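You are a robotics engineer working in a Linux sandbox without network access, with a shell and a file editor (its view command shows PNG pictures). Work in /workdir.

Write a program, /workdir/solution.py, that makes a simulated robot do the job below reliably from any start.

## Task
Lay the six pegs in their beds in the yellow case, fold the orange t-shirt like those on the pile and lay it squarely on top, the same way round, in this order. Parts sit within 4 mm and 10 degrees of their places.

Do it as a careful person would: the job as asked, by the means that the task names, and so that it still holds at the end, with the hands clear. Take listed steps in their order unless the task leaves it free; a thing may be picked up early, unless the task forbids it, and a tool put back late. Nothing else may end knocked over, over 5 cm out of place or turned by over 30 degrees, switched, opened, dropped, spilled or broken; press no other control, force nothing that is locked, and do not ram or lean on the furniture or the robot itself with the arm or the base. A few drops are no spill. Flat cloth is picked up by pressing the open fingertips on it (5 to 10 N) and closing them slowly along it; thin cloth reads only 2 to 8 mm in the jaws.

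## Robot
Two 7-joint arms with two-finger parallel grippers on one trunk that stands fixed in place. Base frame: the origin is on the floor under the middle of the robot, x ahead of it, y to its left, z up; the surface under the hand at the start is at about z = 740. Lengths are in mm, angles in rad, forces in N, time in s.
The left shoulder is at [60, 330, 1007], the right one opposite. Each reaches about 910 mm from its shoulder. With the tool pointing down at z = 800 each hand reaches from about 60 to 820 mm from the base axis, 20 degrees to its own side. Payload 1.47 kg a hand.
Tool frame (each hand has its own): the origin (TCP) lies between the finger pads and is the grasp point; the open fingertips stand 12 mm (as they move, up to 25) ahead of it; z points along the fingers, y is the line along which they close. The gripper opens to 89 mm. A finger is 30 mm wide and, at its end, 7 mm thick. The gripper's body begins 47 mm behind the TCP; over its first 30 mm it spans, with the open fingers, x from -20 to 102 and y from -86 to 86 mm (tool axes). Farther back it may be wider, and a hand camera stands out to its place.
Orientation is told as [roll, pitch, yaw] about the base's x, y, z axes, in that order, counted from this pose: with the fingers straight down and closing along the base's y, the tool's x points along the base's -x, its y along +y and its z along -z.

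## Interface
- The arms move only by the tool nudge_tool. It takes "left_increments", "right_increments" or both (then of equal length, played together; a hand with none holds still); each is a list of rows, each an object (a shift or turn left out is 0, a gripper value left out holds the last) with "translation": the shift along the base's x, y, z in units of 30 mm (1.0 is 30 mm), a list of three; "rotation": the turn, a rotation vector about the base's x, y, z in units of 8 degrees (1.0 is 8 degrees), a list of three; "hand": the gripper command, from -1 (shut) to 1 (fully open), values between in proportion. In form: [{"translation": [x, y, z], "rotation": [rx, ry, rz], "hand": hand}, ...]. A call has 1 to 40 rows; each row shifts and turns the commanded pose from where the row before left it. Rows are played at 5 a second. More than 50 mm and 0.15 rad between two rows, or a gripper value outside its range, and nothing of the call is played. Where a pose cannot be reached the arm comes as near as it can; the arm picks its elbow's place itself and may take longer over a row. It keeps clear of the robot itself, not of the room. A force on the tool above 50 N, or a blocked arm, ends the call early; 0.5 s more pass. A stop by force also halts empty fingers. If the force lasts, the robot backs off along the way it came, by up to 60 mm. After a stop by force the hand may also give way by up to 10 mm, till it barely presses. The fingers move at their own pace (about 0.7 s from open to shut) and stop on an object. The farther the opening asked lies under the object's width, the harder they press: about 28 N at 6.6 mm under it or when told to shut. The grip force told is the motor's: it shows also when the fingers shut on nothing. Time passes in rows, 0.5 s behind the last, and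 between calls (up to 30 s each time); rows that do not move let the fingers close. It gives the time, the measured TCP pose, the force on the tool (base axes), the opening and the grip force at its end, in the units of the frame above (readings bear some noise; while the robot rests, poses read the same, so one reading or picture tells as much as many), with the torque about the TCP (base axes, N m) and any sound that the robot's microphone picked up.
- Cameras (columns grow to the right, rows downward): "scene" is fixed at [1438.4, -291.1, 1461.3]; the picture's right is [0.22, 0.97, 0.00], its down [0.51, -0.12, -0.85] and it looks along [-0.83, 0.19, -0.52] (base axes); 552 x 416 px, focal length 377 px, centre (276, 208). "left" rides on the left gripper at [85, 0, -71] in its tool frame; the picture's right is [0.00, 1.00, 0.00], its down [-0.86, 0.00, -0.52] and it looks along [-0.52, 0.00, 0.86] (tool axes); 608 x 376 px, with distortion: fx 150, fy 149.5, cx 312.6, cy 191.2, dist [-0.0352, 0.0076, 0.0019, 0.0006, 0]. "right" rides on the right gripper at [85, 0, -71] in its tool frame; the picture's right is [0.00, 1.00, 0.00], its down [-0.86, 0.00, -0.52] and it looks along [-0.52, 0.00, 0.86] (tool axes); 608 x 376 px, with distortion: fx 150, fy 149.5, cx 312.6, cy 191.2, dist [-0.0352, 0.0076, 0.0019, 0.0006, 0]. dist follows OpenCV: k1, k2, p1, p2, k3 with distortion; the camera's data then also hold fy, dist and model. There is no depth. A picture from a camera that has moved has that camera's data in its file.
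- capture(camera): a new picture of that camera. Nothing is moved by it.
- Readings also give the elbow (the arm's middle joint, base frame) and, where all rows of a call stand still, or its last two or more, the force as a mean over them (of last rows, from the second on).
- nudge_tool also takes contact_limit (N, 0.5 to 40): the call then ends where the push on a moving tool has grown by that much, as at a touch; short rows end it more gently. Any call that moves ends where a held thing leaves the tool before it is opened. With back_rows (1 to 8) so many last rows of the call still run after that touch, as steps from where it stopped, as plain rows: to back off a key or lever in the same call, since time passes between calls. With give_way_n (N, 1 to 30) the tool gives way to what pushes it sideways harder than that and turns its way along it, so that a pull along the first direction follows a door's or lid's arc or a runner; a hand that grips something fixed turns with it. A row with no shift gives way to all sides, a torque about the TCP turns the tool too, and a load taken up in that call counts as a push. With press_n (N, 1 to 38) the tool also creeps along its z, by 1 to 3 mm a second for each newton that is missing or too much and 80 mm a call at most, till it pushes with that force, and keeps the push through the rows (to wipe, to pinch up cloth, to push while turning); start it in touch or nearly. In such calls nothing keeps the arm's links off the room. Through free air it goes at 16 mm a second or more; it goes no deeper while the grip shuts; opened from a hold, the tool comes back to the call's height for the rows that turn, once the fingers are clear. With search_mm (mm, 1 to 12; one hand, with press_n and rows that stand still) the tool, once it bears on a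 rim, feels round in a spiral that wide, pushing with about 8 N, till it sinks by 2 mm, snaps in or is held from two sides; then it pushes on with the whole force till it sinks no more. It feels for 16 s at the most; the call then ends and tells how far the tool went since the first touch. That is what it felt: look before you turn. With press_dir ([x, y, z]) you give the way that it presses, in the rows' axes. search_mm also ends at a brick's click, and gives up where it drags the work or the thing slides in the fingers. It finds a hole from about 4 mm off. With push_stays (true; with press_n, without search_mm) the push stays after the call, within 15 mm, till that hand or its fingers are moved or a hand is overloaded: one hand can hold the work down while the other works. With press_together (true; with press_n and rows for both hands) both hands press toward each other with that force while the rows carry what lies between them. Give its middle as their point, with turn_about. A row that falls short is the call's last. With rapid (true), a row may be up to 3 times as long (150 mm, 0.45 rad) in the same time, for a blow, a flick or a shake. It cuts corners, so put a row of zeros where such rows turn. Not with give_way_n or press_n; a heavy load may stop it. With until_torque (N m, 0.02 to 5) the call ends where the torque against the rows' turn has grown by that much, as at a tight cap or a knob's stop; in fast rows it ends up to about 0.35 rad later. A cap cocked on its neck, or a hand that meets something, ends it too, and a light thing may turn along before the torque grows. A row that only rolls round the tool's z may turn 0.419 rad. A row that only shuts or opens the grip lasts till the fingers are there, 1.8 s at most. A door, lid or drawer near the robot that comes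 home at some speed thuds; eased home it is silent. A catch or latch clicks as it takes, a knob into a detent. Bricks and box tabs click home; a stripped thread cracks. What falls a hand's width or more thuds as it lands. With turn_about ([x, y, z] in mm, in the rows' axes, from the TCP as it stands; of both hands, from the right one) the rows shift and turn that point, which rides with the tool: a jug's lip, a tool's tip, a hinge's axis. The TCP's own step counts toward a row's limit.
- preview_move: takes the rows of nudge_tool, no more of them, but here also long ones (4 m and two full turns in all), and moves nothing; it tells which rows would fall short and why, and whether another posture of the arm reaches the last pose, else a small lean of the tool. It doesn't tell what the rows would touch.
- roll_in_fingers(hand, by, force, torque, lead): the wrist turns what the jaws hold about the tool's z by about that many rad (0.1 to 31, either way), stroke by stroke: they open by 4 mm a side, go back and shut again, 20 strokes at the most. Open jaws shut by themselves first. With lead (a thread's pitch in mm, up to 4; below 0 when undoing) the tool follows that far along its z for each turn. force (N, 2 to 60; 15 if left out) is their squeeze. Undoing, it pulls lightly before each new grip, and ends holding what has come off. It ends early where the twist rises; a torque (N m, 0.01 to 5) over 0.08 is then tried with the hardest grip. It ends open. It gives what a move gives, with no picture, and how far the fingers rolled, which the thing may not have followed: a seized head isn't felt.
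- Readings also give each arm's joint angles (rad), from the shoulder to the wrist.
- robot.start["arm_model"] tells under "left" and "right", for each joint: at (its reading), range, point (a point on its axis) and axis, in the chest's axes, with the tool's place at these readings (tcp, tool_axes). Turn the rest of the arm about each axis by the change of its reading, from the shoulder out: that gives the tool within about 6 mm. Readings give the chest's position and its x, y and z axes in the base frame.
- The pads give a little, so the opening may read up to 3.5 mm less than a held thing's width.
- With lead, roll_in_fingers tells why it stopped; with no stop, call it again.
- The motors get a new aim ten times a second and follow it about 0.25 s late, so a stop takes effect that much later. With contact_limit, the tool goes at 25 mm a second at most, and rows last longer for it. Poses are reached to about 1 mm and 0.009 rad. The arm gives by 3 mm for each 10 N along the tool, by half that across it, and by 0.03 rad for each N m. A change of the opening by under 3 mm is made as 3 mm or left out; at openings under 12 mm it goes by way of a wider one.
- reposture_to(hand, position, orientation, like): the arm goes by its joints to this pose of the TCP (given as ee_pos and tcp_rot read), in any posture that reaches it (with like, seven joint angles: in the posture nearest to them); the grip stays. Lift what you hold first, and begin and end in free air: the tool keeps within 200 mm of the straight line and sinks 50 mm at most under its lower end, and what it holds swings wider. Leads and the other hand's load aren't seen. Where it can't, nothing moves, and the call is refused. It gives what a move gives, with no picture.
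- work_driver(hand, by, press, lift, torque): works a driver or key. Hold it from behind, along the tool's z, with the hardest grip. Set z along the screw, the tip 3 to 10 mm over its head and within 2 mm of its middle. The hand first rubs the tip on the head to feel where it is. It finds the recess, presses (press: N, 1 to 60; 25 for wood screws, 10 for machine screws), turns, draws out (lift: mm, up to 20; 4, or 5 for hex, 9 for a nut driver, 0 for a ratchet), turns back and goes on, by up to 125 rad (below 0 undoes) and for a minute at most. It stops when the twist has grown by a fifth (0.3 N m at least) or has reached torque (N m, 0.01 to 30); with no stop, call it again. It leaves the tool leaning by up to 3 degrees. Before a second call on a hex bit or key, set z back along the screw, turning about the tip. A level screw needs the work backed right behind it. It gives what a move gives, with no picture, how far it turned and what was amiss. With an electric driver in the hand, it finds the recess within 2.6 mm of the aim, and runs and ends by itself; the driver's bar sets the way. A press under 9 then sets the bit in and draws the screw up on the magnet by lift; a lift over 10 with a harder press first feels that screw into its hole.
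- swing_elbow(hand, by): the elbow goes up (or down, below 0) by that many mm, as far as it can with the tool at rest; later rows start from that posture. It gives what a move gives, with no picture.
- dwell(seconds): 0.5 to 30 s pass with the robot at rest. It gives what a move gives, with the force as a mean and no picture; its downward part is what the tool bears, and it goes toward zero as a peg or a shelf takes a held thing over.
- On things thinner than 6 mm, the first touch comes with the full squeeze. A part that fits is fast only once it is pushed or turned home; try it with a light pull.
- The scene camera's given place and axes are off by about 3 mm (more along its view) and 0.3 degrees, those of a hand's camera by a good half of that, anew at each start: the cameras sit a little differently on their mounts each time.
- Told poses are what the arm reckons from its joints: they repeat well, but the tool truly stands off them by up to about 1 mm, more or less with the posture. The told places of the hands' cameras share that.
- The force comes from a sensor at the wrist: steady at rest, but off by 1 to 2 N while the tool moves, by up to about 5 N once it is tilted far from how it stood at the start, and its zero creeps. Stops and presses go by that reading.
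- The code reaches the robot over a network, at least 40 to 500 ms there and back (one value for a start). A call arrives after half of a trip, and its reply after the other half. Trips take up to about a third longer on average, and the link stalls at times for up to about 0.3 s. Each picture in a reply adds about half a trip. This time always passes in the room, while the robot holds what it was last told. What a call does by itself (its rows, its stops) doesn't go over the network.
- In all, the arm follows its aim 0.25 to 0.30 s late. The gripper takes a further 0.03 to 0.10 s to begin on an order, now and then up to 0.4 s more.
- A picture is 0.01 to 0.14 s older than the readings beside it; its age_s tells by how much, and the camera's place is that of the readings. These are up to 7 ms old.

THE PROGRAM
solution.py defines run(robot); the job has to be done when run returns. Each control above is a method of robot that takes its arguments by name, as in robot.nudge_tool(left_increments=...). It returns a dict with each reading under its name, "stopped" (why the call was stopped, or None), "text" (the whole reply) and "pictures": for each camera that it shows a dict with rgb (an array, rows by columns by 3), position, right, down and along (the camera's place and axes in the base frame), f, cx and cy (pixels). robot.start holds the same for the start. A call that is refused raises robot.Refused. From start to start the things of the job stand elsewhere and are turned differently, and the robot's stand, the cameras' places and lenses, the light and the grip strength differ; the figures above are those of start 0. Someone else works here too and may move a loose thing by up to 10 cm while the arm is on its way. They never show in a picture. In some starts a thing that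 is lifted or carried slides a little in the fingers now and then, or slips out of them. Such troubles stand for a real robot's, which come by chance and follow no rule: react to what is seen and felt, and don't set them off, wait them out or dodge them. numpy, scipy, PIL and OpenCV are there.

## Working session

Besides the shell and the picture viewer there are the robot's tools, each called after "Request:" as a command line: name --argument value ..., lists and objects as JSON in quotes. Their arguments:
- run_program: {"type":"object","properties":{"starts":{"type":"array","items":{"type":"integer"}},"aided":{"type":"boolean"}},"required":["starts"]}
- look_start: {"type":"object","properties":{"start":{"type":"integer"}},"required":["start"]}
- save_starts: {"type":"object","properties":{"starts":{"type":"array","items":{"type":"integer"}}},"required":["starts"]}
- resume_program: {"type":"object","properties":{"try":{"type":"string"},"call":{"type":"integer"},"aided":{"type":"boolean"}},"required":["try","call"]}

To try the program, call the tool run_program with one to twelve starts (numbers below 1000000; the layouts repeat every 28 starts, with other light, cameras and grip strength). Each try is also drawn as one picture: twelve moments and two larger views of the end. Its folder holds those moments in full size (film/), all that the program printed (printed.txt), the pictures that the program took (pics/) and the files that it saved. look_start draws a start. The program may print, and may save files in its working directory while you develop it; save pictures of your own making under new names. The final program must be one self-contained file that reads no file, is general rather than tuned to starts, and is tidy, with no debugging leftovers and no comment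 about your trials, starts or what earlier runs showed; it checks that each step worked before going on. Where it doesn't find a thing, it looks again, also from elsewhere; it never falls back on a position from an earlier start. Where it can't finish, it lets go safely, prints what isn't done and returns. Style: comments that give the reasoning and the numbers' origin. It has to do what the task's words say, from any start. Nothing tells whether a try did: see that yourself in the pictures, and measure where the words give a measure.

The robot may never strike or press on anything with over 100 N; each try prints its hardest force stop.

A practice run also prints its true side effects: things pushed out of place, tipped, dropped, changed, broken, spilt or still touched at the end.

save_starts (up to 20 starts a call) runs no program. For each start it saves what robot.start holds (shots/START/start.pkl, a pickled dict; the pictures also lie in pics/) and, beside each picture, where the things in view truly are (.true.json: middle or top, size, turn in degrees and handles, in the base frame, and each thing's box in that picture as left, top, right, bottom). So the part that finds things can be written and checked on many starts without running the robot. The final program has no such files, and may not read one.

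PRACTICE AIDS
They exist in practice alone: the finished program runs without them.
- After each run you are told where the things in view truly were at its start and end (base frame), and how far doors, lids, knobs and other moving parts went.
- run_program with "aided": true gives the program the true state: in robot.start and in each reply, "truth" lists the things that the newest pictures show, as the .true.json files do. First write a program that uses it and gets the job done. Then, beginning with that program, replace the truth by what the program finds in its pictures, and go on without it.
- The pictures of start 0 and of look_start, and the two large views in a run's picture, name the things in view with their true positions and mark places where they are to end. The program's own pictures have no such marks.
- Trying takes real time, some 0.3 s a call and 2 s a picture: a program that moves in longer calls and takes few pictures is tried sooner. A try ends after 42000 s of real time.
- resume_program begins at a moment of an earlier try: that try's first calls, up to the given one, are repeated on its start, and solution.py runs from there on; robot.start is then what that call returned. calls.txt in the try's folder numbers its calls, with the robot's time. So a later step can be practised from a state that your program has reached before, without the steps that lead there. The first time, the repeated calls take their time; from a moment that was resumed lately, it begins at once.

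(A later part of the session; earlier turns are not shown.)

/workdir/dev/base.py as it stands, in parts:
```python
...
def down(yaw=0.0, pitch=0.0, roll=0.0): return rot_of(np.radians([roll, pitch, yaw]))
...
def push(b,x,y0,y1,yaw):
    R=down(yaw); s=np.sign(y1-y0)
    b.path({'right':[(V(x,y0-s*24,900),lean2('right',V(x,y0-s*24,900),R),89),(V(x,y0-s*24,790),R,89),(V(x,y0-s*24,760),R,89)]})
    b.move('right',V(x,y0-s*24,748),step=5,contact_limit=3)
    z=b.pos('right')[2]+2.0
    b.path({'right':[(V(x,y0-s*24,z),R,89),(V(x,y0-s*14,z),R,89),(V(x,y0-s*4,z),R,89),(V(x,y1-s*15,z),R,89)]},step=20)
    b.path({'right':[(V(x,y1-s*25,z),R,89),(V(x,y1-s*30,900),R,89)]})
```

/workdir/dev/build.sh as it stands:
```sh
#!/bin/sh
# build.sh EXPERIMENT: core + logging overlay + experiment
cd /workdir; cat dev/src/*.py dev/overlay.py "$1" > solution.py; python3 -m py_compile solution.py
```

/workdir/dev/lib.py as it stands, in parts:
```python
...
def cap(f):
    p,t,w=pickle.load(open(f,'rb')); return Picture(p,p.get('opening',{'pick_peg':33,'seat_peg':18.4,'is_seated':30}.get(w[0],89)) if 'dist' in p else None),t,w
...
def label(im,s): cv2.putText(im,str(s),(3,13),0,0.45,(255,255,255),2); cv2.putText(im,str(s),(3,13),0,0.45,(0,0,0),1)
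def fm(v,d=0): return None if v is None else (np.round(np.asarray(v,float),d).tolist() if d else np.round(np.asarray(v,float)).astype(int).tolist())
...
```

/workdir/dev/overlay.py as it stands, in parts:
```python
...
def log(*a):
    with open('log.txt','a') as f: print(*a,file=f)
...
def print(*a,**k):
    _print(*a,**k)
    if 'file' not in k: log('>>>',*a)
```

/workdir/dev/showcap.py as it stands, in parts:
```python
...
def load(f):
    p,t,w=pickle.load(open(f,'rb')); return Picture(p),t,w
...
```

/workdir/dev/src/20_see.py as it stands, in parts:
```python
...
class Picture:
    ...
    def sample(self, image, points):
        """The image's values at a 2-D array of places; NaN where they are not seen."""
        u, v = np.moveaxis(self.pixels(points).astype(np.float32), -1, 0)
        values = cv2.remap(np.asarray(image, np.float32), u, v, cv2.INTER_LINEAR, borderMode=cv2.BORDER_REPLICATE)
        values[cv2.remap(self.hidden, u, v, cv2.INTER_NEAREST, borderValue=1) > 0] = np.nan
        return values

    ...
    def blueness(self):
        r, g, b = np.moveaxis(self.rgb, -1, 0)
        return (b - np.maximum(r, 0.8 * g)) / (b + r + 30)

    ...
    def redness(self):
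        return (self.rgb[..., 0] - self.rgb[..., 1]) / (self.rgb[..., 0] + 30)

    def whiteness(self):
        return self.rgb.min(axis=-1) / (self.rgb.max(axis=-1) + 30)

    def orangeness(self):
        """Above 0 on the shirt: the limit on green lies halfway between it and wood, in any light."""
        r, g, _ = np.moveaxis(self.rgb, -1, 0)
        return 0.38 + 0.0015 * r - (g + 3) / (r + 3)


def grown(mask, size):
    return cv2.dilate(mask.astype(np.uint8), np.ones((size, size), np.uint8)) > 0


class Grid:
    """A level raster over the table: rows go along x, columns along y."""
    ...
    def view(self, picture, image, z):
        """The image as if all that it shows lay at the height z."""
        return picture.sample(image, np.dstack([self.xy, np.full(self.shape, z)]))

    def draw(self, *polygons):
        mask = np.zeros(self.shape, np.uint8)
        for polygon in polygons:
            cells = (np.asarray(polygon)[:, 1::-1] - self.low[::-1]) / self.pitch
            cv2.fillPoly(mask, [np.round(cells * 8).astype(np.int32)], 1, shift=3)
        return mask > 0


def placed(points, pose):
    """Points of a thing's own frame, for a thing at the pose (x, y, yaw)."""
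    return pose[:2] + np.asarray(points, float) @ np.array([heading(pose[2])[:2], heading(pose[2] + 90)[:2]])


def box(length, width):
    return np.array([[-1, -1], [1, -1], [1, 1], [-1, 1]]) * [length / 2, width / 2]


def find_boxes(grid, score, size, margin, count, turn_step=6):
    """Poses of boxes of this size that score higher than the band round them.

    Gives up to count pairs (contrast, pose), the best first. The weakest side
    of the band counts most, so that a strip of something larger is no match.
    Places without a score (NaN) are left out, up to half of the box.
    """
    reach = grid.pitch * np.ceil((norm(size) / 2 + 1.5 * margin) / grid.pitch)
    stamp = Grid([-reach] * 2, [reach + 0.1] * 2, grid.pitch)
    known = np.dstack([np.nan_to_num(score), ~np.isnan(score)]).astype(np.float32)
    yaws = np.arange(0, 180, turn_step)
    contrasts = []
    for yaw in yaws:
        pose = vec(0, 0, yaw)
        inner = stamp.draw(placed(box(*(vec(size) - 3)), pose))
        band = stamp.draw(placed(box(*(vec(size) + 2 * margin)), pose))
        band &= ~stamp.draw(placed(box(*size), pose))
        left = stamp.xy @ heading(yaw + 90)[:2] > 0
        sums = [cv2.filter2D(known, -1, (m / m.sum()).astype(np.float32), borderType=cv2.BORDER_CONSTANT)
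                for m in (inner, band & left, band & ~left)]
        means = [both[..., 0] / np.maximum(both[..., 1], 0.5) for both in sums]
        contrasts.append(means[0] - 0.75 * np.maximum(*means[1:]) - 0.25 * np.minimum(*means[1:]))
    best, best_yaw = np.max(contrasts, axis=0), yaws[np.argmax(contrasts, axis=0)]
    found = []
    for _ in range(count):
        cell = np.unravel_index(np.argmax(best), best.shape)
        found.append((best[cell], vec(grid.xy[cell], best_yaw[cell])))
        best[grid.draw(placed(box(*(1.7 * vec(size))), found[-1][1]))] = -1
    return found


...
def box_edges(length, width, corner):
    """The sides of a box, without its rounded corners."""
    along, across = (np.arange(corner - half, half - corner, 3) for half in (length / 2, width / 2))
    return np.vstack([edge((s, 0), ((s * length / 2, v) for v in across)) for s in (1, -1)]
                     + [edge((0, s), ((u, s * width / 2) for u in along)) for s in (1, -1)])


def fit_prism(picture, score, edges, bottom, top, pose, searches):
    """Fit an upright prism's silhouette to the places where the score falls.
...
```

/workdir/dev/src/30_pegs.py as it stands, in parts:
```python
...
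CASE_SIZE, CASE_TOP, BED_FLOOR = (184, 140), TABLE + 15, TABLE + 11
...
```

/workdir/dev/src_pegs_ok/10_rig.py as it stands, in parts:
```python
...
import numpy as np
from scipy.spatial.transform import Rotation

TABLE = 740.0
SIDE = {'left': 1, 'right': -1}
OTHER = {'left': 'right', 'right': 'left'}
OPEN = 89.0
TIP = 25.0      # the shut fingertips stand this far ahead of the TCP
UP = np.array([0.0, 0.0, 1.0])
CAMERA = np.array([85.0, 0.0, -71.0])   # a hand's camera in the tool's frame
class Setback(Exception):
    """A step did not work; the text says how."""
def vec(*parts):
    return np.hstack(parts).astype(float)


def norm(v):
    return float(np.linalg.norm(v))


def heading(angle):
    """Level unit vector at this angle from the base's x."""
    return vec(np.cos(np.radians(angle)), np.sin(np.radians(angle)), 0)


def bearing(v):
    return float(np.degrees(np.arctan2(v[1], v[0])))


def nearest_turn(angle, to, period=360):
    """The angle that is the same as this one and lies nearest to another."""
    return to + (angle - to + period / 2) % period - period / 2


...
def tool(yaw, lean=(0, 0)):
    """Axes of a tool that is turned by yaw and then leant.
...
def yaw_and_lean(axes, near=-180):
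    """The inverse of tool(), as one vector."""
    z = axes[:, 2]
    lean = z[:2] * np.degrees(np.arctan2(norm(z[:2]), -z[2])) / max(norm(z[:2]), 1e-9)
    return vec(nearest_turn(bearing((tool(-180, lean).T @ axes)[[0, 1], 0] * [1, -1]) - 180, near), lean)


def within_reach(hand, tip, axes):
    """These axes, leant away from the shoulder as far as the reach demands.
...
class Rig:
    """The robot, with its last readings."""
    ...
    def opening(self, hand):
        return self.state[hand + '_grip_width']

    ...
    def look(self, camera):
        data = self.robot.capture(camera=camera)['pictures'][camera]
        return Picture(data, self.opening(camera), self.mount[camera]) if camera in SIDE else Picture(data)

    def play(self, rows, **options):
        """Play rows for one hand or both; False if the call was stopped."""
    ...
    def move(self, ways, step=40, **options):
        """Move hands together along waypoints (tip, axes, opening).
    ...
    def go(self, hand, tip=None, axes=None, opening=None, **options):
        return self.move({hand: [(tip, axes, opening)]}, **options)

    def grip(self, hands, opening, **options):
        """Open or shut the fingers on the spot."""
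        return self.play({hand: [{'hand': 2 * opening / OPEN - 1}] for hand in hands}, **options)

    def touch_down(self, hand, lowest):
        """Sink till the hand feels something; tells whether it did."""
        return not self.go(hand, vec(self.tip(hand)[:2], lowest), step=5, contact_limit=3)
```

View /workdir/tmp/m1.png

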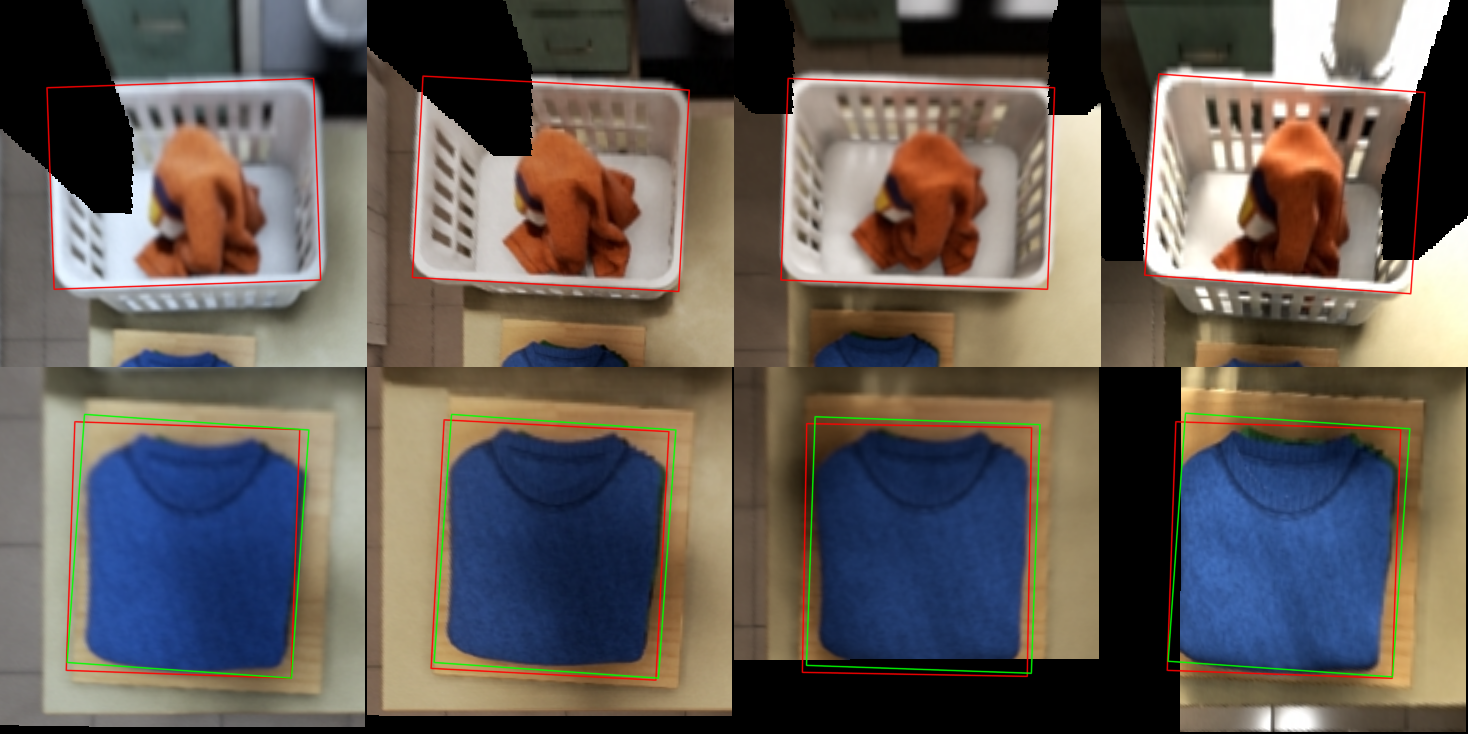

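```bash
cd /workdir; python3 - <<'E'
p='dev/src/20_see.py'; s=open(p).read()
s=s.replace('''def find_boxes(grid, score, size, margin, count, turn_step=6):
    """Poses of boxes of this size that score higher than the band round them.
''','''def find_boxes(grid, score, size, margin, count, yaws=range(0, 180, 6), hollow=False):
    """Poses of boxes of this size, or of their rims, that score higher than the band round them.
''')
s=s.replace('''    yaws = np.arange(0, 180, turn_step)
''','')
s=s.replace('''        band = stamp.draw(placed(box(*(vec(size) + 2 * margin)), pose))
''','''        if hollow:
            inner &= ~stamp.draw(placed(box(*(vec(size) - 2 * margin)), pose))
        band = stamp.draw(placed(box(*(vec(size) + 2 * margin)), pose))
''')
s=s.replace("yaws[np.argmax(contrasts, axis=0)]","vec(*yaws)[np.argmax(contrasts, axis=0)]")
s=s.replace('''    def whiteness(self):
        return self.rgb.min(axis=-1) / (self.rgb.max(axis=-1) + 30)
''','''    def whiteness(self):
        return self.rgb.min(axis=-1) / 200
''')
open(p,'w').write(s)
E
cat > dev/src/40_site.py <<'E'
# ---------------------------------------------------------------- the folding place

# Sizes along x and along y, as measured in rectified pictures.
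BASKET_SIZE, BASKET_RIM = (242, 320), TABLE + 90
BOARD_SIZE, BOARD_TOP = (250, 220), TABLE + 6
PILE_SIZE, PILE_TOP = (182, 164), TABLE + 47


def locate_basket(picture, grid):
    score = grid.view(picture, picture.whiteness(), BASKET_RIM)
    (contrast, pose), = find_boxes(grid, score, BASKET_SIZE, 14, 1, range(-12, 13, 3), hollow=True)
    pose, scales, share = fit_prism(picture, picture.whiteness(), box_edges(*BASKET_SIZE, 35), BASKET_RIM, BASKET_RIM,
                                    pose, [9, 6, 4, 4])
    return pose, contrast, scales, share


def locate_pile(picture, grid):
    score = np.clip(picture.blueness() * 3, 0, 1)
    (contrast, pose), = find_boxes(grid, grid.view(picture, score, PILE_TOP - 5), PILE_SIZE, 20, 1, range(-18, 19, 3))
    pose, scales, share = fit_prism(picture, score, box_edges(*PILE_SIZE, 25), PILE_TOP - 14, PILE_TOP - 8,
                                    pose, [9, 6, 4, 4])
    return pose, contrast, scales, share


def locate_board(picture, near):
    covered = grown((picture.orangeness() > 0) | (picture.redness() < -0.1), 3)
    pose, scales, share = fit_prism(picture, np.where(covered, np.nan, 2 * picture.redness()),
                                    box_edges(*BOARD_SIZE, 8), TABLE, BOARD_TOP, near, [14, 9, 4, 4])
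    return pose, 0, scales, share
E
cat > tmp/a.py <<'E'
exec(open('dev/lib.py').read())
import re,time
D=pickle.load(open('tmp/layouts.pkl','rb'))
for d in sorted(glob.glob('runs/01[79]_*')):
    n=int(re.search(r'start(\d+)',d).group(1))
    fs=[f for f in sorted(glob.glob(d+'/cap_*.pkl')) if pickle.load(open(f,'rb'))[2][0]=='run']
    if not fs or n not in D or 't-shirt pile board' not in D[n]: continue
    for f in fs[:3:2]:
        pic,t,w=cap(f); L=D[n]
        if 'dist' not in pic.data: continue
        pose=lambda k:vec(L[k]['centre'][:2],L[k]['yaw']-90)
        g=Grid((150,-850),(950,-100),4); t0=time.time()
        p=locate_pile(pic,g); o=locate_board(pic,p[0]-[7,0,0])
        b=locate_basket(pic,Grid(p[0][:2]-[470,300],p[0][:2]+[-80,300],4))
        print(n,*[f"{nm} {fm(r[0]-pose(k))} c{r[1]:.2f} {fm(r[2]*100)} s{r[3]:.2f} |" for nm,r,k in (('bask',b,'small white clothes basket'),('pile',p,'folded blue t-shirt'),('board',o,'t-shirt pile board'))])
E
python3 tmp/a.py
```

```text
0 bask [-1, 4, 0] c0.34 [103, 102] s0.89 | pile [6, 8, 1] c0.93 [99, 101] s0.45 | board [0, 4, 0] c0.00 [101, 101] s0.56 |
0 bask [-484, 508, -3] c0.28 [104, 100] s0.03 | pile [-559, 401, 14] c0.15 [98, 105] s0.07 | board [-568, 396, 12] c0.00 [95, 102] s0.06 |
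10 bask [71, 222, -8] c0.51 [102, 101] s0.11 | pile [2, 2, -1] c0.93 [99, 99] s0.50 | board [0, -1, 0] c0.00 [98, 100] s0.53 |
10 bask [-2, 123, 0] c0.53 [104, 100] s0.43 | pile [-1, 2, -4] c0.20 [100, 100] s0.71 | board [2, 2, 0] c0.00 [98, 100] s0.74 |
12 bask [-4, -1, 0] c0.43 [102, 101] s0.78 | pile [1, 3, 2] c0.91 [98, 100] s0.46 | board [-5, 0, 0] c0.00 [101, 100] s0.61 |
12 bask [-477, 519, 3] c0.14 [102, 100] s0.02 | pile [-554, 386, 0] c0.04 [93, 98] s0.12 | board [-566, 383, 3] c0.00 [97, 101] s0.16 |
17 bask [-17, 224, 7] c0.43 [104, 98] s0.14 | pile [5, 2, 2] c0.94 [100, 101] s0.40 | board [-5, 0, 0] c0.00 [100, 101] s0.28 |
17 bask [-530, 435, 0] c0.23 [101, 101] s0.02 | pile [-607, 252, 19] c0.10 [100, 98] s0.10 | board [-604, 250, 23] c0.00 [104, 104] s0.11 |
19 bask [88, 216, 2] c0.47 [105, 102] s0.07 | pile [7, 0, 2] c0.93 [98, 101] s0.46 | board [2, -2, 0] c0.00 [101, 100] s0.57 |
19 bask [1, 4, 0] c0.41 [103, 100] s0.97 | pile [-4, 0, -4] c0.37 [98, 100] s0.74 | board [-3, 0, 0] c0.00 [100, 100] s0.86 |
2 bask [75, 223, -2] c0.39 [100, 101] s0.08 | pile [4, 3, 0] c0.91 [98, 100] s0.43 | board [-2, 0, 0] c0.00 [101, 99] s0.66 |
2 bask [15, 313, 1] c0.49 [100, 100] s0.44 | pile [-6, 18, -21] c0.48 [100, 100] s0.16 | board [-15, 11, -13] c0.00 [100, 100] s0.16 |
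4 bask [-70, 1, -1] c0.39 [101, 100] s0.16 | pile [5, 3, 0] c0.93 [100, 101] s0.43 | board [0, 1, 0] c0.00 [102, 101] s0.71 |
4 bask [-427, 205, 0] c0.53 [100, 100] s0.01 | pile [-504, 88, -10] c0.00 [100, 100] s0.00 | board [-515, 85, -7] c0.00 [101, 100] s0.06 |
8 bask [-5, 1, 0] c0.32 [104, 102] s0.74 | pile [2, 5, -1] c0.92 [98, 98] s0.47 | board [-6, 3, 0] c0.00 [100, 100] s0.64 |
8 bask [-522, 405, 1] c0.54 [99, 101] s0.03 | pile [-595, 316, 7] c0.00 [100, 98] s0.00 | board [-599, 308, 10] c0.00 [104, 103] s0.05 |
1 bask [86, 220, -7] c0.38 [101, 100] s0.08 | pile [7, 2, 2] c0.94 [100, 101] s0.44 | board [0, 0, -1] c0.00 [100, 99] s0.63 |
1 bask [11, 225, -3] c0.47 [101, 102] s0.19 | pile [2, 0, 2] c0.93 [99, 100] s0.42 | board [0, -2, -1] c0.00 [100, 99] s0.59 |
12 bask [-4, -1, 0] c0.44 [102, 102] s0.86 | pile [1, 3, 2] c0.92 [100, 100] s0.45 | board [-5, 0, 0] c0.00 [100, 100] s0.65 |
12 bask [-1, 4, 0] c0.56 [102, 100] s0.95 | pile [-1, 3, -3] c0.94 [98, 100] s0.58 | board [-3, 2, 0] c0.00 [100, 100] s0.73 |
17 bask [22, 313, 0] c0.40 [100, 100] s0.40 | pile [3, 3, 3] c0.95 [100, 101] s0.50 | board [-2, 1, 0] c0.00 [100, 100] s0.45 |
17 bask [-9, 311, 0] c0.49 [100, 100] s0.37 | pile [2, 0, 2] c0.94 [100, 101] s0.51 | board [2, -3, 1] c0.00 [99, 100] s0.47 |
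24 bask [-6, -2, 0] c0.50 [104, 102] s0.89 | pile [-1, 4, 2] c0.94 [100, 101] s0.43 | board [-8, -1, 0] c0.00 [100, 101] s0.59 |
24 bask [-2, 6, 0] c0.64 [103, 100] s0.93 | pile [-5, 5, -3] c0.71 [100, 100] s0.55 | board [1, 4, 0] c0.00 [98, 100] s0.79 |
8 bask [-3, 2, 0] c0.35 [104, 102] s0.81 | pile [1, 6, 3] c0.95 [100, 100] s0.50 | board [-6, 3, 1] c0.00 [100, 100] s0.77 |
8 bask [-1, -41, 0] c0.49 [103, 100] s0.86 | pile [2, 1, -4] c0.95 [99, 100] s0.58 | board [-1, 1, 0] c0.00 [101, 100] s0.73 |
```

```bash
cd /workdir; python3 - <<'E'
p='dev/src/20_see.py'; s=open(p).read()
s=s.replace("return self.rgb.min(axis=-1) / 200","return np.maximum(3 * self.rgb.min(axis=-1) - 2 * self.rgb.max(axis=-1), 0) / 200")
open(p,'w').write(s)
E
cat > tmp/a.py <<'E'
exec(open('dev/lib.py').read())
import re,time
D=pickle.load(open('tmp/layouts.pkl','rb'))
def locate_basket(picture, near):
    grid = Grid(near - [190, 250], near + [190, 250], 4)
    (contrast, pose), = find_boxes(grid, grid.view(picture, picture.whiteness(), BASKET_RIM), BASKET_SIZE, 14, 1, range(-12, 13, 3), hollow=True)
    pose, scales, share = fit_prism(picture, picture.whiteness(), box_edges(*BASKET_SIZE, 35), BASKET_RIM, BASKET_RIM, pose, [9, 6, 4, 4])
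    return pose, contrast, scales, share
for d in sorted(glob.glob('runs/01[79]_*')):
    n=int(re.search(r'start(\d+)',d).group(1))
    fs=[f for f in sorted(glob.glob(d+'/cap_*.pkl')) if pickle.load(open(f,'rb'))[2][0]=='run']
    if not fs or n not in D or 't-shirt pile board' not in D[n]: continue
    out=[]
    for f in fs[:3]:
        pic,t,w=cap(f); L=D[n]
        if 'dist' not in pic.data: continue
        pose=lambda k:vec(L[k]['centre'][:2],L[k]['yaw']-90)
        r=locate_basket(pic,pose('small white clothes basket')[:2]+[15,30])
        out.append(f"{fm(r[0]-pose('small white clothes basket'))} c{r[1]:.2f} {fm(r[2]*100)} s{r[3]:.2f} |")
    print(n,*out)
E
python3 tmp/a.py
```

```text
0 [-32, -195, -15] c0.34 [98, 102] s0.13 | [3, 4, 0] c0.36 [104, 100] s0.90 | [87, 116, -1] c0.37 [101, 100] s0.00 |
10 [-5, 0, 0] c0.50 [102, 102] s0.90 | [-1, 4, 0] c0.75 [103, 100] s0.89 | [0, 5, 0] c0.55 [104, 100] s0.84 |
12 [-4, -1, 0] c0.51 [102, 101] s0.79 | [-2, 3, 0] c0.73 [102, 100] s0.94 | [80, 116, 2] c0.10 [99, 100] s0.00 |
17 [-5, 230, 1] c0.44 [104, 101] s0.19 | [-1, 2, 0] c0.60 [104, 100] s0.94 | [0, 269, 0] c0.43 [100, 100] s0.33 |
19 [3, -1, 0] c0.50 [101, 101] s0.82 | [2, 0, 0] c0.64 [103, 100] s0.88 | [1, 4, 0] c0.54 [103, 100] s0.97 |
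2 [0, 1, 0] c0.46 [102, 101] s0.87 | [1, 2, 0] c0.52 [102, 100] s0.83 | [3, 5, 1] c0.38 [102, 100] s0.83 |
4 [-16, -210, 1] c0.44 [102, 100] s0.19 | [-1, 1, -1] c0.39 [103, 100] s0.68 | [-52, 120, 7] c0.59 [99, 100] s0.11 |
8 [-5, 2, 0] c0.44 [104, 102] s0.89 | [1, 3, 0] c0.50 [103, 100] s0.92 | [0, 2, 0] c0.50 [103, 100] s0.86 |
1 [4, 2, 0] c0.51 [101, 101] s0.90 | [4, 2, 0] c0.42 [101, 101] s0.85 | [4, -1, 0] c0.60 [102, 101] s0.95 |
12 [-4, -1, 0] c0.53 [102, 102] s0.87 | [-4, -1, 0] c0.46 [102, 102] s0.81 | [-1, 3, 0] c0.70 [102, 100] s0.96 |
17 [2, 0, 0] c0.49 [104, 102] s0.83 | [2, 233, -2] c0.41 [104, 102] s0.21 | [-1, -34, 0] c0.57 [103, 100] s0.78 |
24 [-6, -2, 0] c0.58 [104, 102] s0.90 | [-6, -1, 0] c0.48 [103, 103] s0.76 | [-2, 6, 0] c0.76 [103, 100] s0.93 |
8 [-4, 2, 0] c0.49 [103, 102] s0.87 | [-5, 2, 0] c0.43 [104, 102] s0.91 | [1, 2, 0] c0.53 [103, 100] s0.96 |
```

```bash
cd /workdir; python3 - <<'E'
p='dev/src/20_see.py'; s=open(p).read()
s=s.replace('''    found = []
    for _ in range(count):''','''    border = int(min(size) / 2 / grid.pitch)
    best = np.pad(best[border:-border, border:-border], border, constant_values=-1)
    found = []
    for _ in range(count):''')
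open(p,'w').write(s)
E
cat > dev/src/40_site.py <<'E'
# ---------------------------------------------------------------- the folding place

# Sizes along x and along y, as measured in rectified pictures.
BASKET_SIZE, BASKET_RIM = (242, 320), TABLE + 90
BOARD_SIZE, BOARD_TOP = (250, 220), TABLE + 6
PILE_SIZE, PILE_TOP = (182, 164), TABLE + 47


def look_from(rig, hand, place, axes, opening=OPEN):
    """A picture with the hand's camera at this place."""
    rig.go(hand, place - axes @ (CAMERA - vec(0, 0, TIP)), axes, opening)
    return rig.look(hand)


def look_over(rig, hand, spot, height=420):
    """A picture from above; with this lean the camera sees 30 degrees ahead and behind."""
    return look_from(rig, hand, vec(spot[:2], TABLE + height), tool(-180, (12, 0)))


def search(rig, hand, spot, locate, height=420):
    """Look for something from above a spot, then from other places."""
    for shift in ((0, 0), (-70, 90), (60, -70), (-50, -120), (40, 140)):
        try:
            return locate(look_over(rig, hand, spot[:2] + shift, height))
        except Setback as setback:
            missing = setback
    raise missing


def largest_patch(mask):
    """The largest connected part of a mask, with its holes filled."""
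    outlines, _ = cv2.findContours(mask.astype(np.uint8), cv2.RETR_EXTERNAL, cv2.CHAIN_APPROX_NONE)
    patch = np.zeros(mask.shape, np.uint8)
    if outlines:
        cv2.drawContours(patch, [max(outlines, key=cv2.contourArea)], 0, 1, cv2.FILLED)
    return patch > 0


def shirt_patch(picture, grid, z):
    patch = largest_patch(grid.view(picture, picture.orangeness(), z) > 0)
    if patch.sum() * grid.pitch ** 2 < 90 ** 2:
        raise Setback('the shirt is not in view')
    return patch


def locate_heap(picture, z):
    """The innermost point of the shirt as it lies."""
    grid = Grid((150, -850), (950, 450), 3)
    depth = cv2.distanceTransform(shirt_patch(picture, grid, z).astype(np.uint8), cv2.DIST_L2, 5)
    return grid.xy[depth > 0.8 * depth.max()].mean(axis=0)


def locate_basket(picture, near):
    grid = Grid(near[:2] - [200, 240], near[:2] + [200, 240], 4)
    (_, pose), = find_boxes(grid, grid.view(picture, picture.whiteness(), BASKET_RIM), BASKET_SIZE, 14, 1,
                            range(-12, 13, 3), hollow=True)
    pose, _, share = fit_prism(picture, picture.whiteness(), box_edges(*BASKET_SIZE, 35), BASKET_RIM, BASKET_RIM,
                               pose, [9, 6, 4, 4])
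    if share < 0.55:
        raise Setback('the basket is not in view')
    return pose


def locate_pile(picture):
    """The pose of the top shirt's outline; its collar is toward the robot."""
    grid = Grid((400, -850), (980, 250), 4)
    score = np.clip(picture.blueness() * 3, 0, 1)
    (contrast, pose), = find_boxes(grid, grid.view(picture, score, PILE_TOP - 5), PILE_SIZE, 20, 1, range(-24, 25, 3))
    if contrast < 0.8:
        raise Setback('the pile is not in view')
    return fit_prism(picture, score, box_edges(*PILE_SIZE, 25), PILE_TOP - 14, PILE_TOP - 8, pose, [9, 6, 4, 4])[0]


def locate_board(picture, near):
    covered = grown((picture.orangeness() > 0) | (picture.redness() < -0.1), 3)
    pose, _, share = fit_prism(picture, np.where(covered, np.nan, 2 * picture.redness()),
                               box_edges(*BOARD_SIZE, 8), TABLE, BOARD_TOP, near, [14, 9, 4, 4])
    if share < 0.3:
        raise Setback("the pile's board is not in view")
    return pose


def shove(rig, hand, axes, x, side, start, end, z=None):
    """Push a wall or an edge along y with both open fingers, to the left for a side of 1.

    Without a height the fingers feel for the table and go 2 mm above it.
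    """
    # The fingers are 30 mm wide, and come down 12 mm short of what they push.
    start, end = start - 27 * side, end - 15 * side
    # The open tips stand 12.5 mm behind the shut ones.
    low = TABLE - 12.5 * abs(axes[2, 2]) + 15 * abs(axes[2, 0]) if z is None else z
    start, end = start + 12.5 * axes[1, 2], end + 12.5 * axes[1, 2]
    rig.move({hand: [(vec(x, start, TABLE + 150), axes, OPEN), (vec(x, start, low + 50), None, None)]})
    if z is None:
        rig.go(hand, vec(x, start, low + 14), step=12)
        rig.touch_down(hand, low - 5)
        z = rig.tip(hand)[2] + 2
    elif not rig.go(hand, vec(x, start, z), step=5, contact_limit=5):
        z = np.inf
    if z < low + 5.5:
        rig.move({hand: [(vec(x, start, z), None, None), (vec(x, start + 10 * side, z), None, None),
                         (vec(x, start + 18 * side, z), None, None), (vec(x, end - 6 * side, z), None, None),
                         (vec(x, end, z), None, None), (vec(x, end - 10 * side, z + 2), None, None)]}, step=20)
    rig.go(hand, vec(rig.tip(hand)[:2], TABLE + 150))


class Site:
    """Where the shirt is folded: between the basket and the case, with the hem near the robot."""

    def __init__(self, rig, case):
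        self.case = case
        pile = search(rig, 'right', vec(640, -480), locate_pile)
        self.board = search(rig, 'right', pile - [30, 0, 0], lambda p: locate_board(p, locate_pile(p) - [7, 0, 0]), 300)
        self.basket = search(rig, 'right', self.board - [265, 0, 0],
                             lambda p: locate_basket(p, locate_heap(p, BASKET_RIM - 40)))
        # The sleeves reach 190 mm to each side, and the diagonal with the hands 245.
        case_edge = placed(box(*CASE_SIZE), case)[:, 1].min()
        self.y = min(case_edge - 200, self.board[1] + BOARD_SIZE[1] / 2 + 265)
        # The board has to pass behind the folded shirt, which is 195 mm long.
        self.hem = self.board[0] - BOARD_SIZE[0] / 2 - 255

    def spot(self, x, y=0):
        return vec(self.hem + x, self.y + y)
E
cat > dev/src/50_spread.py <<'E'
# ---------------------------------------------------------------- spreading the shirt

# One half of the flat shirt's outline, from the hem round the sleeve to the collar:
# lengths from the hem and from the centre line.
HALF_OUTLINE = np.array([(0, 143), (223, 143), (222, 178), (312, 186), (353, 118), (388, 48), (370, 0)], float)
OUTLINE = np.vstack([HALF_OUTLINE, HALF_OUTLINE[-2::-1] * [1, -1]])
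HANGING = TABLE + 590   # the shirt hangs 450 mm at most, and a hand has to pass below it


def facing(hand, angle):
    """Axes with the jaws shutting along x, leant toward the other hand, the camera outside."""
    return tool(-180 + 90 * SIDE[hand], (0, -SIDE[hand] * angle))


def holds_cloth(rig, hand):
    return rig.opening(hand) > 0.5 and rig.opening(hand) < 25


def carry(rig, ways, step=40):
    """Move hands that hold the shirt."""
    if not rig.move(ways, step) or not all(holds_cloth(rig, hand) for hand in ways):
        raise Setback('the shirt slipped out of the fingers')


def stand_back(rig, site, hands=SIDE):
    rig.move({hand: [(vec(rig.tip(hand)[:2], max(rig.tip(hand)[2], TABLE + 150)), None, None),
                     (vec(site.spot(130, 300 * SIDE[hand]), TABLE + 300), tool(-180), None)] for hand in hands})


def pinch(rig, places, opening=36, floor=TABLE):
    """Pinch up flat cloth; the places are a spot and axes for each hand."""
    ways = {}
    for hand, (spot, axes) in places.items():
        axes = within_reach(hand, vec(spot, floor), axes)
        corner = abs(axes[2, 0]) * 15 + abs(axes[2, 1]) * (opening / 2 + 7)
        ways[hand] = [(vec(spot, floor + corner + above), axes, opening) for above in (130, 60, 18, 6)]
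    rig.move(ways)
    rig.play({hand: [{'translation': [0, 0, 0]}] * 3 + [{'hand': -1}] for hand in places}, press_n=6)
    if not all(holds_cloth(rig, hand) for hand in places):
        raise Setback('the fingers did not catch the cloth')


def let_go(rig, aways, opening=28):
    """Open a little while rising, then draw the fingers away, so that no cloth comes along."""
    rig.move({hand: [(rig.tip(hand) + vec(vec(away) * share, rise), None, opening)
                     for share, rise in ((0, 2), (0, 4), (0, 6), (1, 30), (1, 70))] for hand, away in aways.items()})


def find_lowest(rig, hand, top):
    """The lowest tip of the shirt that hangs from the top, carved out of three side views."""
    grid = Grid(top[:2] - 120, top[:2] + 120, 4)
    heights = np.arange(TABLE + 40, top[2] - 120, 4)
    points = np.concatenate([np.broadcast_to(grid.xy.reshape(1, -1, 2), (len(heights), grid.xy.size // 2, 2)),
                             np.broadcast_to(heights[:, None, None], (len(heights), grid.xy.size // 2, 1))], axis=2)
    # One view tells no depth, so at first the shirt is taken to hang straight down.
    possible = np.abs(points[..., 1] - top[1]) < 6
    votes, level = np.zeros(possible.shape, int), top[2] - 380
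    for number, (shift, distance) in enumerate(((0, 260), (140, 210), (-110, 210))):
        place = vec(top[0] + shift, top[1] + SIDE[hand] * distance, max(level, BASKET_RIM + 70))
        picture = look_from(rig, hand, place, facing(hand, 75))
        seen = picture.sample(picture.orangeness(), points)
        votes += np.where(np.isnan(seen), 0, np.where(seen > 0, 1, -9))
        parts, count = ndimage.label((votes > min(number, 1)).reshape(-1, *grid.shape) & (possible.reshape(-1, *grid.shape) | (number > 0)))
        if not count:
            raise Setback('the hanging shirt is not in view')
        cloth = points[(parts == np.argmax(np.bincount(parts.ravel())[1:]) + 1).reshape(votes.shape)]
        level = cloth[:, 2].min()
    return vec(cloth[cloth[:, 2] < level + 28, :2].mean(axis=0), level)


def take_lowest(rig, site, holder):
    """Let the shirt hang from one hand and take its lowest tip with the other; gives the length between them."""
    taker = OTHER[holder]
    carry(rig, {holder: [(vec(site.spot(160), HANGING), facing(holder, 55), None)]})
    rig.robot.dwell(seconds=1)
    for _ in range(3):
        axes = facing(taker, 75)
        # The pads are 30 mm wide, and their middle lies 25 mm behind the tips.
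        tip = find_lowest(rig, taker, rig.tip(holder)) + 14 * UP + 20 * axes[:, 2]
        rig.move({taker: [(tip - 110 * axes[:, 2], axes, 80), (tip, None, None)]})
        rig.grip([taker], 0)
        if not holds_cloth(rig, holder):
            break
        if holds_cloth(rig, taker):
            return norm(rig.tip(holder) - rig.tip(taker)) - 15
        rig.go(taker, tip - 110 * axes[:, 2], opening=80)
    raise Setback('the lowest tip was not caught')


def hold_apart(rig, site, span, height, angle):
    carry(rig, {hand: [(vec(site.spot(160, SIDE[hand] * span / 2), height), facing(hand, angle), None)] for hand in SIDE})


def pass_over(rig, site, holder):
    """The holder lets go from the same height as the other hand, so that the shirt does not fall far."""
    hold_apart(rig, site, 170, HANGING - 90, 55)
    rig.grip([holder], 70)
    rig.go(holder, vec(site.spot(160, SIDE[holder] * 300), HANGING - 170), facing(holder, 65))


def lift_heap(rig, site):
    """The right hand takes the shirt as it lies."""
    for tips in (TABLE + 63, TABLE + 35, None):
        heap = search(rig, 'right', site.basket, lambda p: locate_heap(p, TABLE + 60))
        rig.move({'right': [(vec(heap, TABLE + 180), tool(-180), 60), (vec(heap, tips or TABLE + 20), None, None)]})
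        rig.grip(['right'], 0)
        if holds_cloth(rig, 'right'):
            carry(rig, {'right': [(vec(heap, TABLE + 480), None, None)]})
            return
        rig.go('right', vec(heap, TABLE + 180), opening=60)
    raise Setback('the fingers did not catch the shirt')


def lay(rig, middle, line, toward, span, drop):
    """Lay the shirt out by drawing it over the table while the hands sink.

    The hands end a span apart, at this middle, the left one at the bearing line
    from the right one. They get there going toward the other bearing, with a drop of cloth behind them.
    """
    was = bearing(rig.tip('left') - rig.tip('right'))
    turn = nearest_turn(line - was, 0)
    here, top = (rig.tip('left') + rig.tip('right'))[:2] / 2, TABLE + drop + 40
    start = middle - (drop + 20) * heading(toward)[:2]
    ways = {}
    for hand in SIDE:
        yaw = yaw_and_lean(rig.axes(hand))[0]
        yaw_turn = turn if abs(turn) > 50 or True else 0
        ways[hand] = [(vec(spot + SIDE[hand] * span / 2 * heading(was + share * turn)[:2], z), tool(yaw + share * yaw_turn), None)
                      for spot, z, share in (((here + start) / 2, top, 0.5), (start, top, 1), (start, top - 30, 1),
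                                             ((start + middle) / 2, TABLE + drop / 2 + 12, 1), (middle, TABLE + 16, 1))]
    carry(rig, ways, 35)
    ends = {hand: rig.tip(hand)[:2] for hand in SIDE}
    let_go(rig, {hand: 22 * heading(toward)[:2] for hand in SIDE})
    return ends


def peel(rig, site, toward, drop):
    """Lift what the hands have pinched, going over the rest so that nothing is dragged."""
    here = (rig.tip('left') + rig.tip('right'))[:2] / 2
    carry(rig, {hand: [(vec(rig.tip(hand)[:2] + share * (toward - here), TABLE + height), None, None)
                       for share, height in ((0.05, 30), (0.6, 0.45 * drop), (1, drop + 40))] for hand in SIDE})


def shake_out(rig, site):
    """Take the lowest tip by turns till the hands hold the shirt's diagonal, and lay that out."""
    holder = 'right'
    for count in range(5):
        length = take_lowest(rig, site, holder)
        if count and length > 385:
            hold_apart(rig, site, length - 15, TABLE + 330, 10)
            return lay(rig, site.spot(385, -15), 90, 0, length - 10, 260)
        pass_over(rig, site, holder)
        holder = OTHER[holder]
    raise Setback('the shirt does not hang free')
E
sed -i 's/^from scipy.spatial.transform import Rotation/from scipy import ndimage\nfrom scipy.spatial.transform import Rotation/' dev/src/10_rig.py; python3 tmp/a.py | head -8
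```

```text
0 [-1, 4, 0] c0.26 [102, 103] s0.81 | [3, 4, 0] c0.36 [104, 100] s0.90 | [87, 116, -1] c0.37 [101, 100] s0.00 |
10 [-5, 0, 0] c0.50 [102, 102] s0.90 | [-1, 4, 0] c0.75 [103, 100] s0.89 | [0, 5, 0] c0.55 [104, 100] s0.84 |
12 [-4, -1, 0] c0.51 [102, 101] s0.79 | [-2, 3, 0] c0.73 [102, 100] s0.94 | [80, 116, 2] c0.10 [99, 100] s0.00 |
17 [-2, 0, 0] c0.44 [103, 103] s0.79 | [-1, 2, 0] c0.60 [104, 100] s0.94 | [0, 9, 0] c0.41 [103, 100] s0.63 |
19 [3, -1, 0] c0.50 [101, 101] s0.82 | [2, 0, 0] c0.64 [103, 100] s0.88 | [1, 4, 0] c0.54 [103, 100] s0.97 |
2 [0, 1, 0] c0.46 [102, 101] s0.87 | [1, 2, 0] c0.52 [102, 100] s0.83 | [3, 5, 1] c0.38 [102, 100] s0.83 |
4 [-4, -4, 0] c0.41 [103, 100] s0.64 | [-1, 1, -1] c0.39 [103, 100] s0.68 | [-52, 120, 7] c0.59 [99, 100] s0.11 |
8 [-5, 2, 0] c0.44 [104, 102] s0.89 | [1, 3, 0] c0.50 [103, 100] s0.92 | [0, 2, 0] c0.50 [103, 100] s0.86 |
```

```bash
cd /workdir; cat > dev/x_probe.py <<'E'
def run(robot):
    rig=Rig(robot)
    rig.move({'left':[(vec(500,270,1050),tool(-270),None)],'right':[(vec(480,-330,1080),tool(-180),None)]})
    def can(hand,tip,axes):
        a0=rig.axes(hand); t0=rig.tip(hand)
        shift=tip-t0-TIP*(axes[:,2]-a0[:,2]); turn=np.degrees(Rotation.from_matrix(axes@a0.T).as_rotvec())
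        r=robot.preview_move(**{hand+'_increments':[{'translation':(shift/30/4).tolist(),'rotation':(turn/8/4).tolist()}]*4})
        return r['text']
    seen={}
    def code(t):
        import re
        k=re.sub(r'[-\d.]+','#',t)[:260]
        if k not in seen: seen[k]=len(seen); log('CODE',seen[k],t[:400])
        return seen[k]
    rig.go('right',vec(420,-200,1000),tool(-270))
    for lean in ((0,12),(15,12),(30,12),(45,12)):
        log('right',lean,[[code(can('right',vec(x,y,750),tool(-270,lean))) for x in (250,280,310,340)] for y in (-330,-270,-200,-120,-40)])
    rig.go('right',vec(420,-200,1000),tool(-180))
    for lean in ((0,0),(0,-30),(0,30)):
        log('right -180',lean,[[code(can('right',vec(x,y,750),tool(-180,lean))) for x in (250,280,310)] for y in (-330,-200,-80,40,130)])
    rig.go('right',vec(450,-400,1050),tool(-180)); rig.go('left',vec(420,0,1000),tool(-90))
    for lean in ((0,-12),(15,-12),(30,-12),(45,-12)):
        log('left',lean,[[code(can('left',vec(x,y,750),tool(-90,lean))) for x in (250,280,310,340)] for y in (-150,-50,50,130)])
    rig.go('left',vec(420,0,1000),tool(-180))
    for lean in ((0,0),(0,-30),(0,30),(0,10)):
        log('left -180',lean,[[code(can('left',vec(x,y,750),tool(-180,lean))) for x in (250,280,330)] for y in (-350,-300,-240,-100)])
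E
sh dev/build.sh dev/x_probe.py
```

```text
(no output)
```

Request:
run_program --starts '[15]' --aided true

```text
start 15: the program ran to its end; ended at 45 s after 243 calls; force stops 0; side effects: none; picture: runs/020_start15/film.png
truly, at the start (base frame, mm): yellow peg case middle [467.0, 143.0, 747.0], turned -58.0 degrees; blue storm peg middle [625.0, 122.0, 752.0], turned 97.0 degrees; blue storm peg middle [623.0, 217.0, 752.0], turned 84.0 degrees; blue storm peg middle [669.0, 123.0, 752.0], turned -85.0 degrees; blue storm peg middle [667.0, 217.0, 752.0], turned -95.0 degrees; blue storm peg middle [713.0, 124.0, 752.0], turned 95.0 degrees; blue storm peg middle [711.0, 218.0, 752.0], turned 86.0 degrees; orange t-shirt middle [375.0, -562.0, 778.0], its own corners (two of the hem, then the upper outer ends) [[471.0, -528.0, 747.0], [379.0, -527.0, 745.0], [305.0, -492.0, 748.0], [411.0, -657.0, 745.0]], the middle of its top edge [281.0, -605.0, 755.0], 23% lying open; laundry soap bar middle [480.0, 640.0, 875.0], turned -160.0 degrees; kitchen scale middle [710.0, 720.0, 869.0], turned 0.0 degrees; kitchen scale tare button middle [765.0, 634.0, 879.0], slid to -0.0 (shut 0.0, open 2.0)
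truly, at the end (base frame, mm): yellow peg case middle [467.0, 143.0, 747.0], turned -58.0 degrees; blue storm peg middle [625.0, 122.0, 752.0], turned 97.0 degrees; blue storm peg middle [623.0, 217.0, 752.0], turned 84.0 degrees; blue storm peg middle [669.0, 123.0, 752.0], turned -85.0 degrees; blue storm peg middle [667.0, 217.0, 752.0], turned -95.0 degrees; blue storm peg middle [713.0, 124.0, 752.0], turned 95.0 degrees; blue storm peg middle [711.0, 218.0, 752.0], turned 86.0 degrees; orange t-shirt middle [375.0, -562.0, 778.0], its own corners (two of the hem, then the upper outer ends) [[471.0, -528.0, 747.0], [379.0, -527.0, 745.0], [305.0, -492.0, 748.0], [411.0, -657.0, 745.0]], the middle of its top edge [281.0, -605.0, 755.0], 23% lying open; small white clothes basket middle [373.0, -573.0, 785.0], turned 91.0 degrees; peg tray middle [668.0, 170.0, 746.0], turned 91.0 degrees; folded blue t-shirt middle [655.0, -604.0, 776.0], turned 89.0 degrees; folded green t-shirt middle [651.0, -599.0, 756.0], turned 88.0 degrees; t-shirt pile board middle [650.0, -601.0, 743.0], turned 89.0 degrees
truly, parts that move: kitchen scale tare button slides from 0 (shut) to 2 (open) mm: -0 at the start, -0 to -0 on the way, -0 at the end
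```

```bash
cd /workdir; cat $(ls -d runs/*_start15 | tail -1)/log.txt | cut -c1-420
```

```text
CODE 0 every row is in reach
right (0, 12) [[0, 0, 0, 0], [0, 0, 0, 0], [0, 0, 0, 0], [0, 0, 0, 0], [0, 0, 0, 0]]
CODE 1 right hand would fall short: row 4 (row 4: joint 2, 4 at its end (1 is at the shoulder); short by 64.0 mm and 0.052 rad; another posture of the arm reaches the last pose)
CODE 2 right hand would fall short: row 4 (row 4: the arm would meet the robot's body; short by 40.0 mm and 0.035 rad; another posture of the arm reaches the last pose)
CODE 3 right hand would fall short: row 4 (row 4: joint 4 at its end (1 is at the shoulder); short by 37.0 mm and 0.035 rad; another posture of the arm reaches the last pose)
right (15, 12) [[1, 2, 0, 0], [1, 3, 0, 0], [2, 0, 0, 0], [0, 0, 0, 0], [2, 0, 0, 0]]
CODE 4 right hand would fall short: row 3, 4 (row 3: joint 2, 4 at its end (1 is at the shoulder); short by 30.0 mm and 0.052 rad; no clear posture reaches the last pose from here; it does with the tool turned by [-0.017, 0.262, 0.052] rad about the base axes)
CODE 5 right hand would fall short: row 3, 4 (row 3: joint 4 at its end (1 is at the shoulder); short by 15.0 mm and 0.035 rad; no clear posture reaches the last pose from here; it does with the tool turned by [-0.017, 0.262, 0.052] rad about the base axes)
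CODE 6 right hand would fall short: row 4 (row 4: joint 4 at its end (1 is at the shoulder); short by 61.0 mm and 0.122 rad; no clear posture reaches the last pose from here; it does with the tool turned by [-0.175, 0.192, -0.052] rad about the base axes)
CODE 7 right hand would fall short: row 4 (row 4: the arm would meet the robot's body; short by 74.0 mm and 0.14 rad; no clear posture reaches the last pose from here; it does with the tool turned by [-0.017, 0.262, 0.052] rad about the base axes)
CODE 8 right hand would fall short: row 4 (row 4: joint 4, 7 at its end (1 is at the shoulder); short by 60.0 mm and 0.105 rad; no clear posture reaches the last pose from here; it does with the tool turned by [0.017, -0.262, -0.052] rad about the base axes)
right (30, 12) [[4, 5, 2, 0], [5, 5, 6, 0], [5, 7, 1, 0], [8, 7, 2, 0], [2, 2, 2, 0]]
CODE 9 right hand would fall short: row 3, 4 (row 3: the arm would meet the robot's body; short by 52.0 mm and 0.14 rad; no clear posture reaches the last pose from here; it does with the tool turned by [-0.367, 0.035, -0.367] rad about the base axes)
CODE 10 right hand would fall short: row 3, 4 (row 3: joint 4, 7 at its end (1 is at the shoulder); short by 21.0 mm and 0.052 rad; another posture of the arm reaches the last pose)
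CODE 11 right hand would fall short: row 3, 4 (row 3: the arm would meet the robot's body; short by 14.0 mm and 0.035 rad; another posture of the arm reaches the last pose)
right (45, 12) [[5, 5, 5, 7], [5, 9, 5, 7], [5, 9, 4, 8], [10, 10, 11, 11], [11, 11, 11, 2]]
right -180 (0, 0) [[0, 0, 0], [0, 0, 0], [0, 0, 0], [0, 0, 0], [0, 0, 0]]
right -180 (0, -30) [[0, 0, 0], [0, 0, 0], [0, 0, 0], [0, 0, 0], [0, 0, 0]]
right -180 (0, 30) [[0, 0, 0], [0, 0, 0], [0, 0, 0], [0, 0, 0], [0, 0, 0]]
left (0, -12) [[0, 0, 0, 0], [0, 0, 0, 0], [0, 0, 0, 0], [0, 0, 0, 0]]
CODE 12 left hand would fall short: row 4 (row 4: the arm would meet the robot's body; short by 7.0 mm and 0.0 rad; another posture of the arm reaches the last pose)
left (15, -12) [[0, 0, 0, 0], [0, 0, 0, 0], [12, 0, 0, 0], [0, 0, 0, 0]]
CODE 13 left hand would fall short: row 4 (row 4: the arm would meet the robot's body; short by 64.0 mm and 0.105 rad; no clear posture reaches the last pose from here; it does with the tool turned by [0.017, 0.262, -0.052] rad about the base axes)
left (30, -12) [[0, 0, 0, 0], [0, 0, 0, 0], [0, 0, 0, 0], [13, 0, 12, 12]]
CODE 14 left hand would fall short: row 3, 4 (row 3: the arm would meet the robot's body; short by 31.0 mm and 0.07 rad; no clear posture reaches the last pose from here; it does with the tool turned by [0.14, 0.192, 0.087] rad about the base axes)
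left (45, -12) [[12, 12, 12, 12], [0, 0, 12, 0], [0, 0, 0, 0], [14, 0, 12, 0]]
CODE 15 left hand would fall short: row 4 (row 4: the arm is stretched; short by 11.0 mm and 0.0 rad; no clear posture reaches the last pose from here; it does with the tool turned by [-0.192, -0.192, 0.0] rad about the base axes)
left -180 (0, 0) [[0, 0, 15], [0, 0, 0], [0, 0, 0], [0, 0, 0]]
left -180 (0, -30) [[0, 0, 0], [0, 0, 0], [0, 0, 0], [0, 0, 0]]
CODE 16 left hand would fall short: row 3, 4 (row 3: the arm is stretched; short by 25.0 mm and 0.035 rad; no clear posture reaches the last pose from here)
CODE 17 left hand would fall short: row 4 (row 4: the arm is stretched; short by 95.0 mm and 0.122 rad; no clear posture reaches the last pose from here)
left -180 (0, 30) [[16, 16, 16], [15, 17, 16], [15, 15, 15], [0, 0, 0]]
left -180 (0, 10) [[15, 15, 15], [0, 0, 15], [0, 0, 0], [0, 0, 0]]
```

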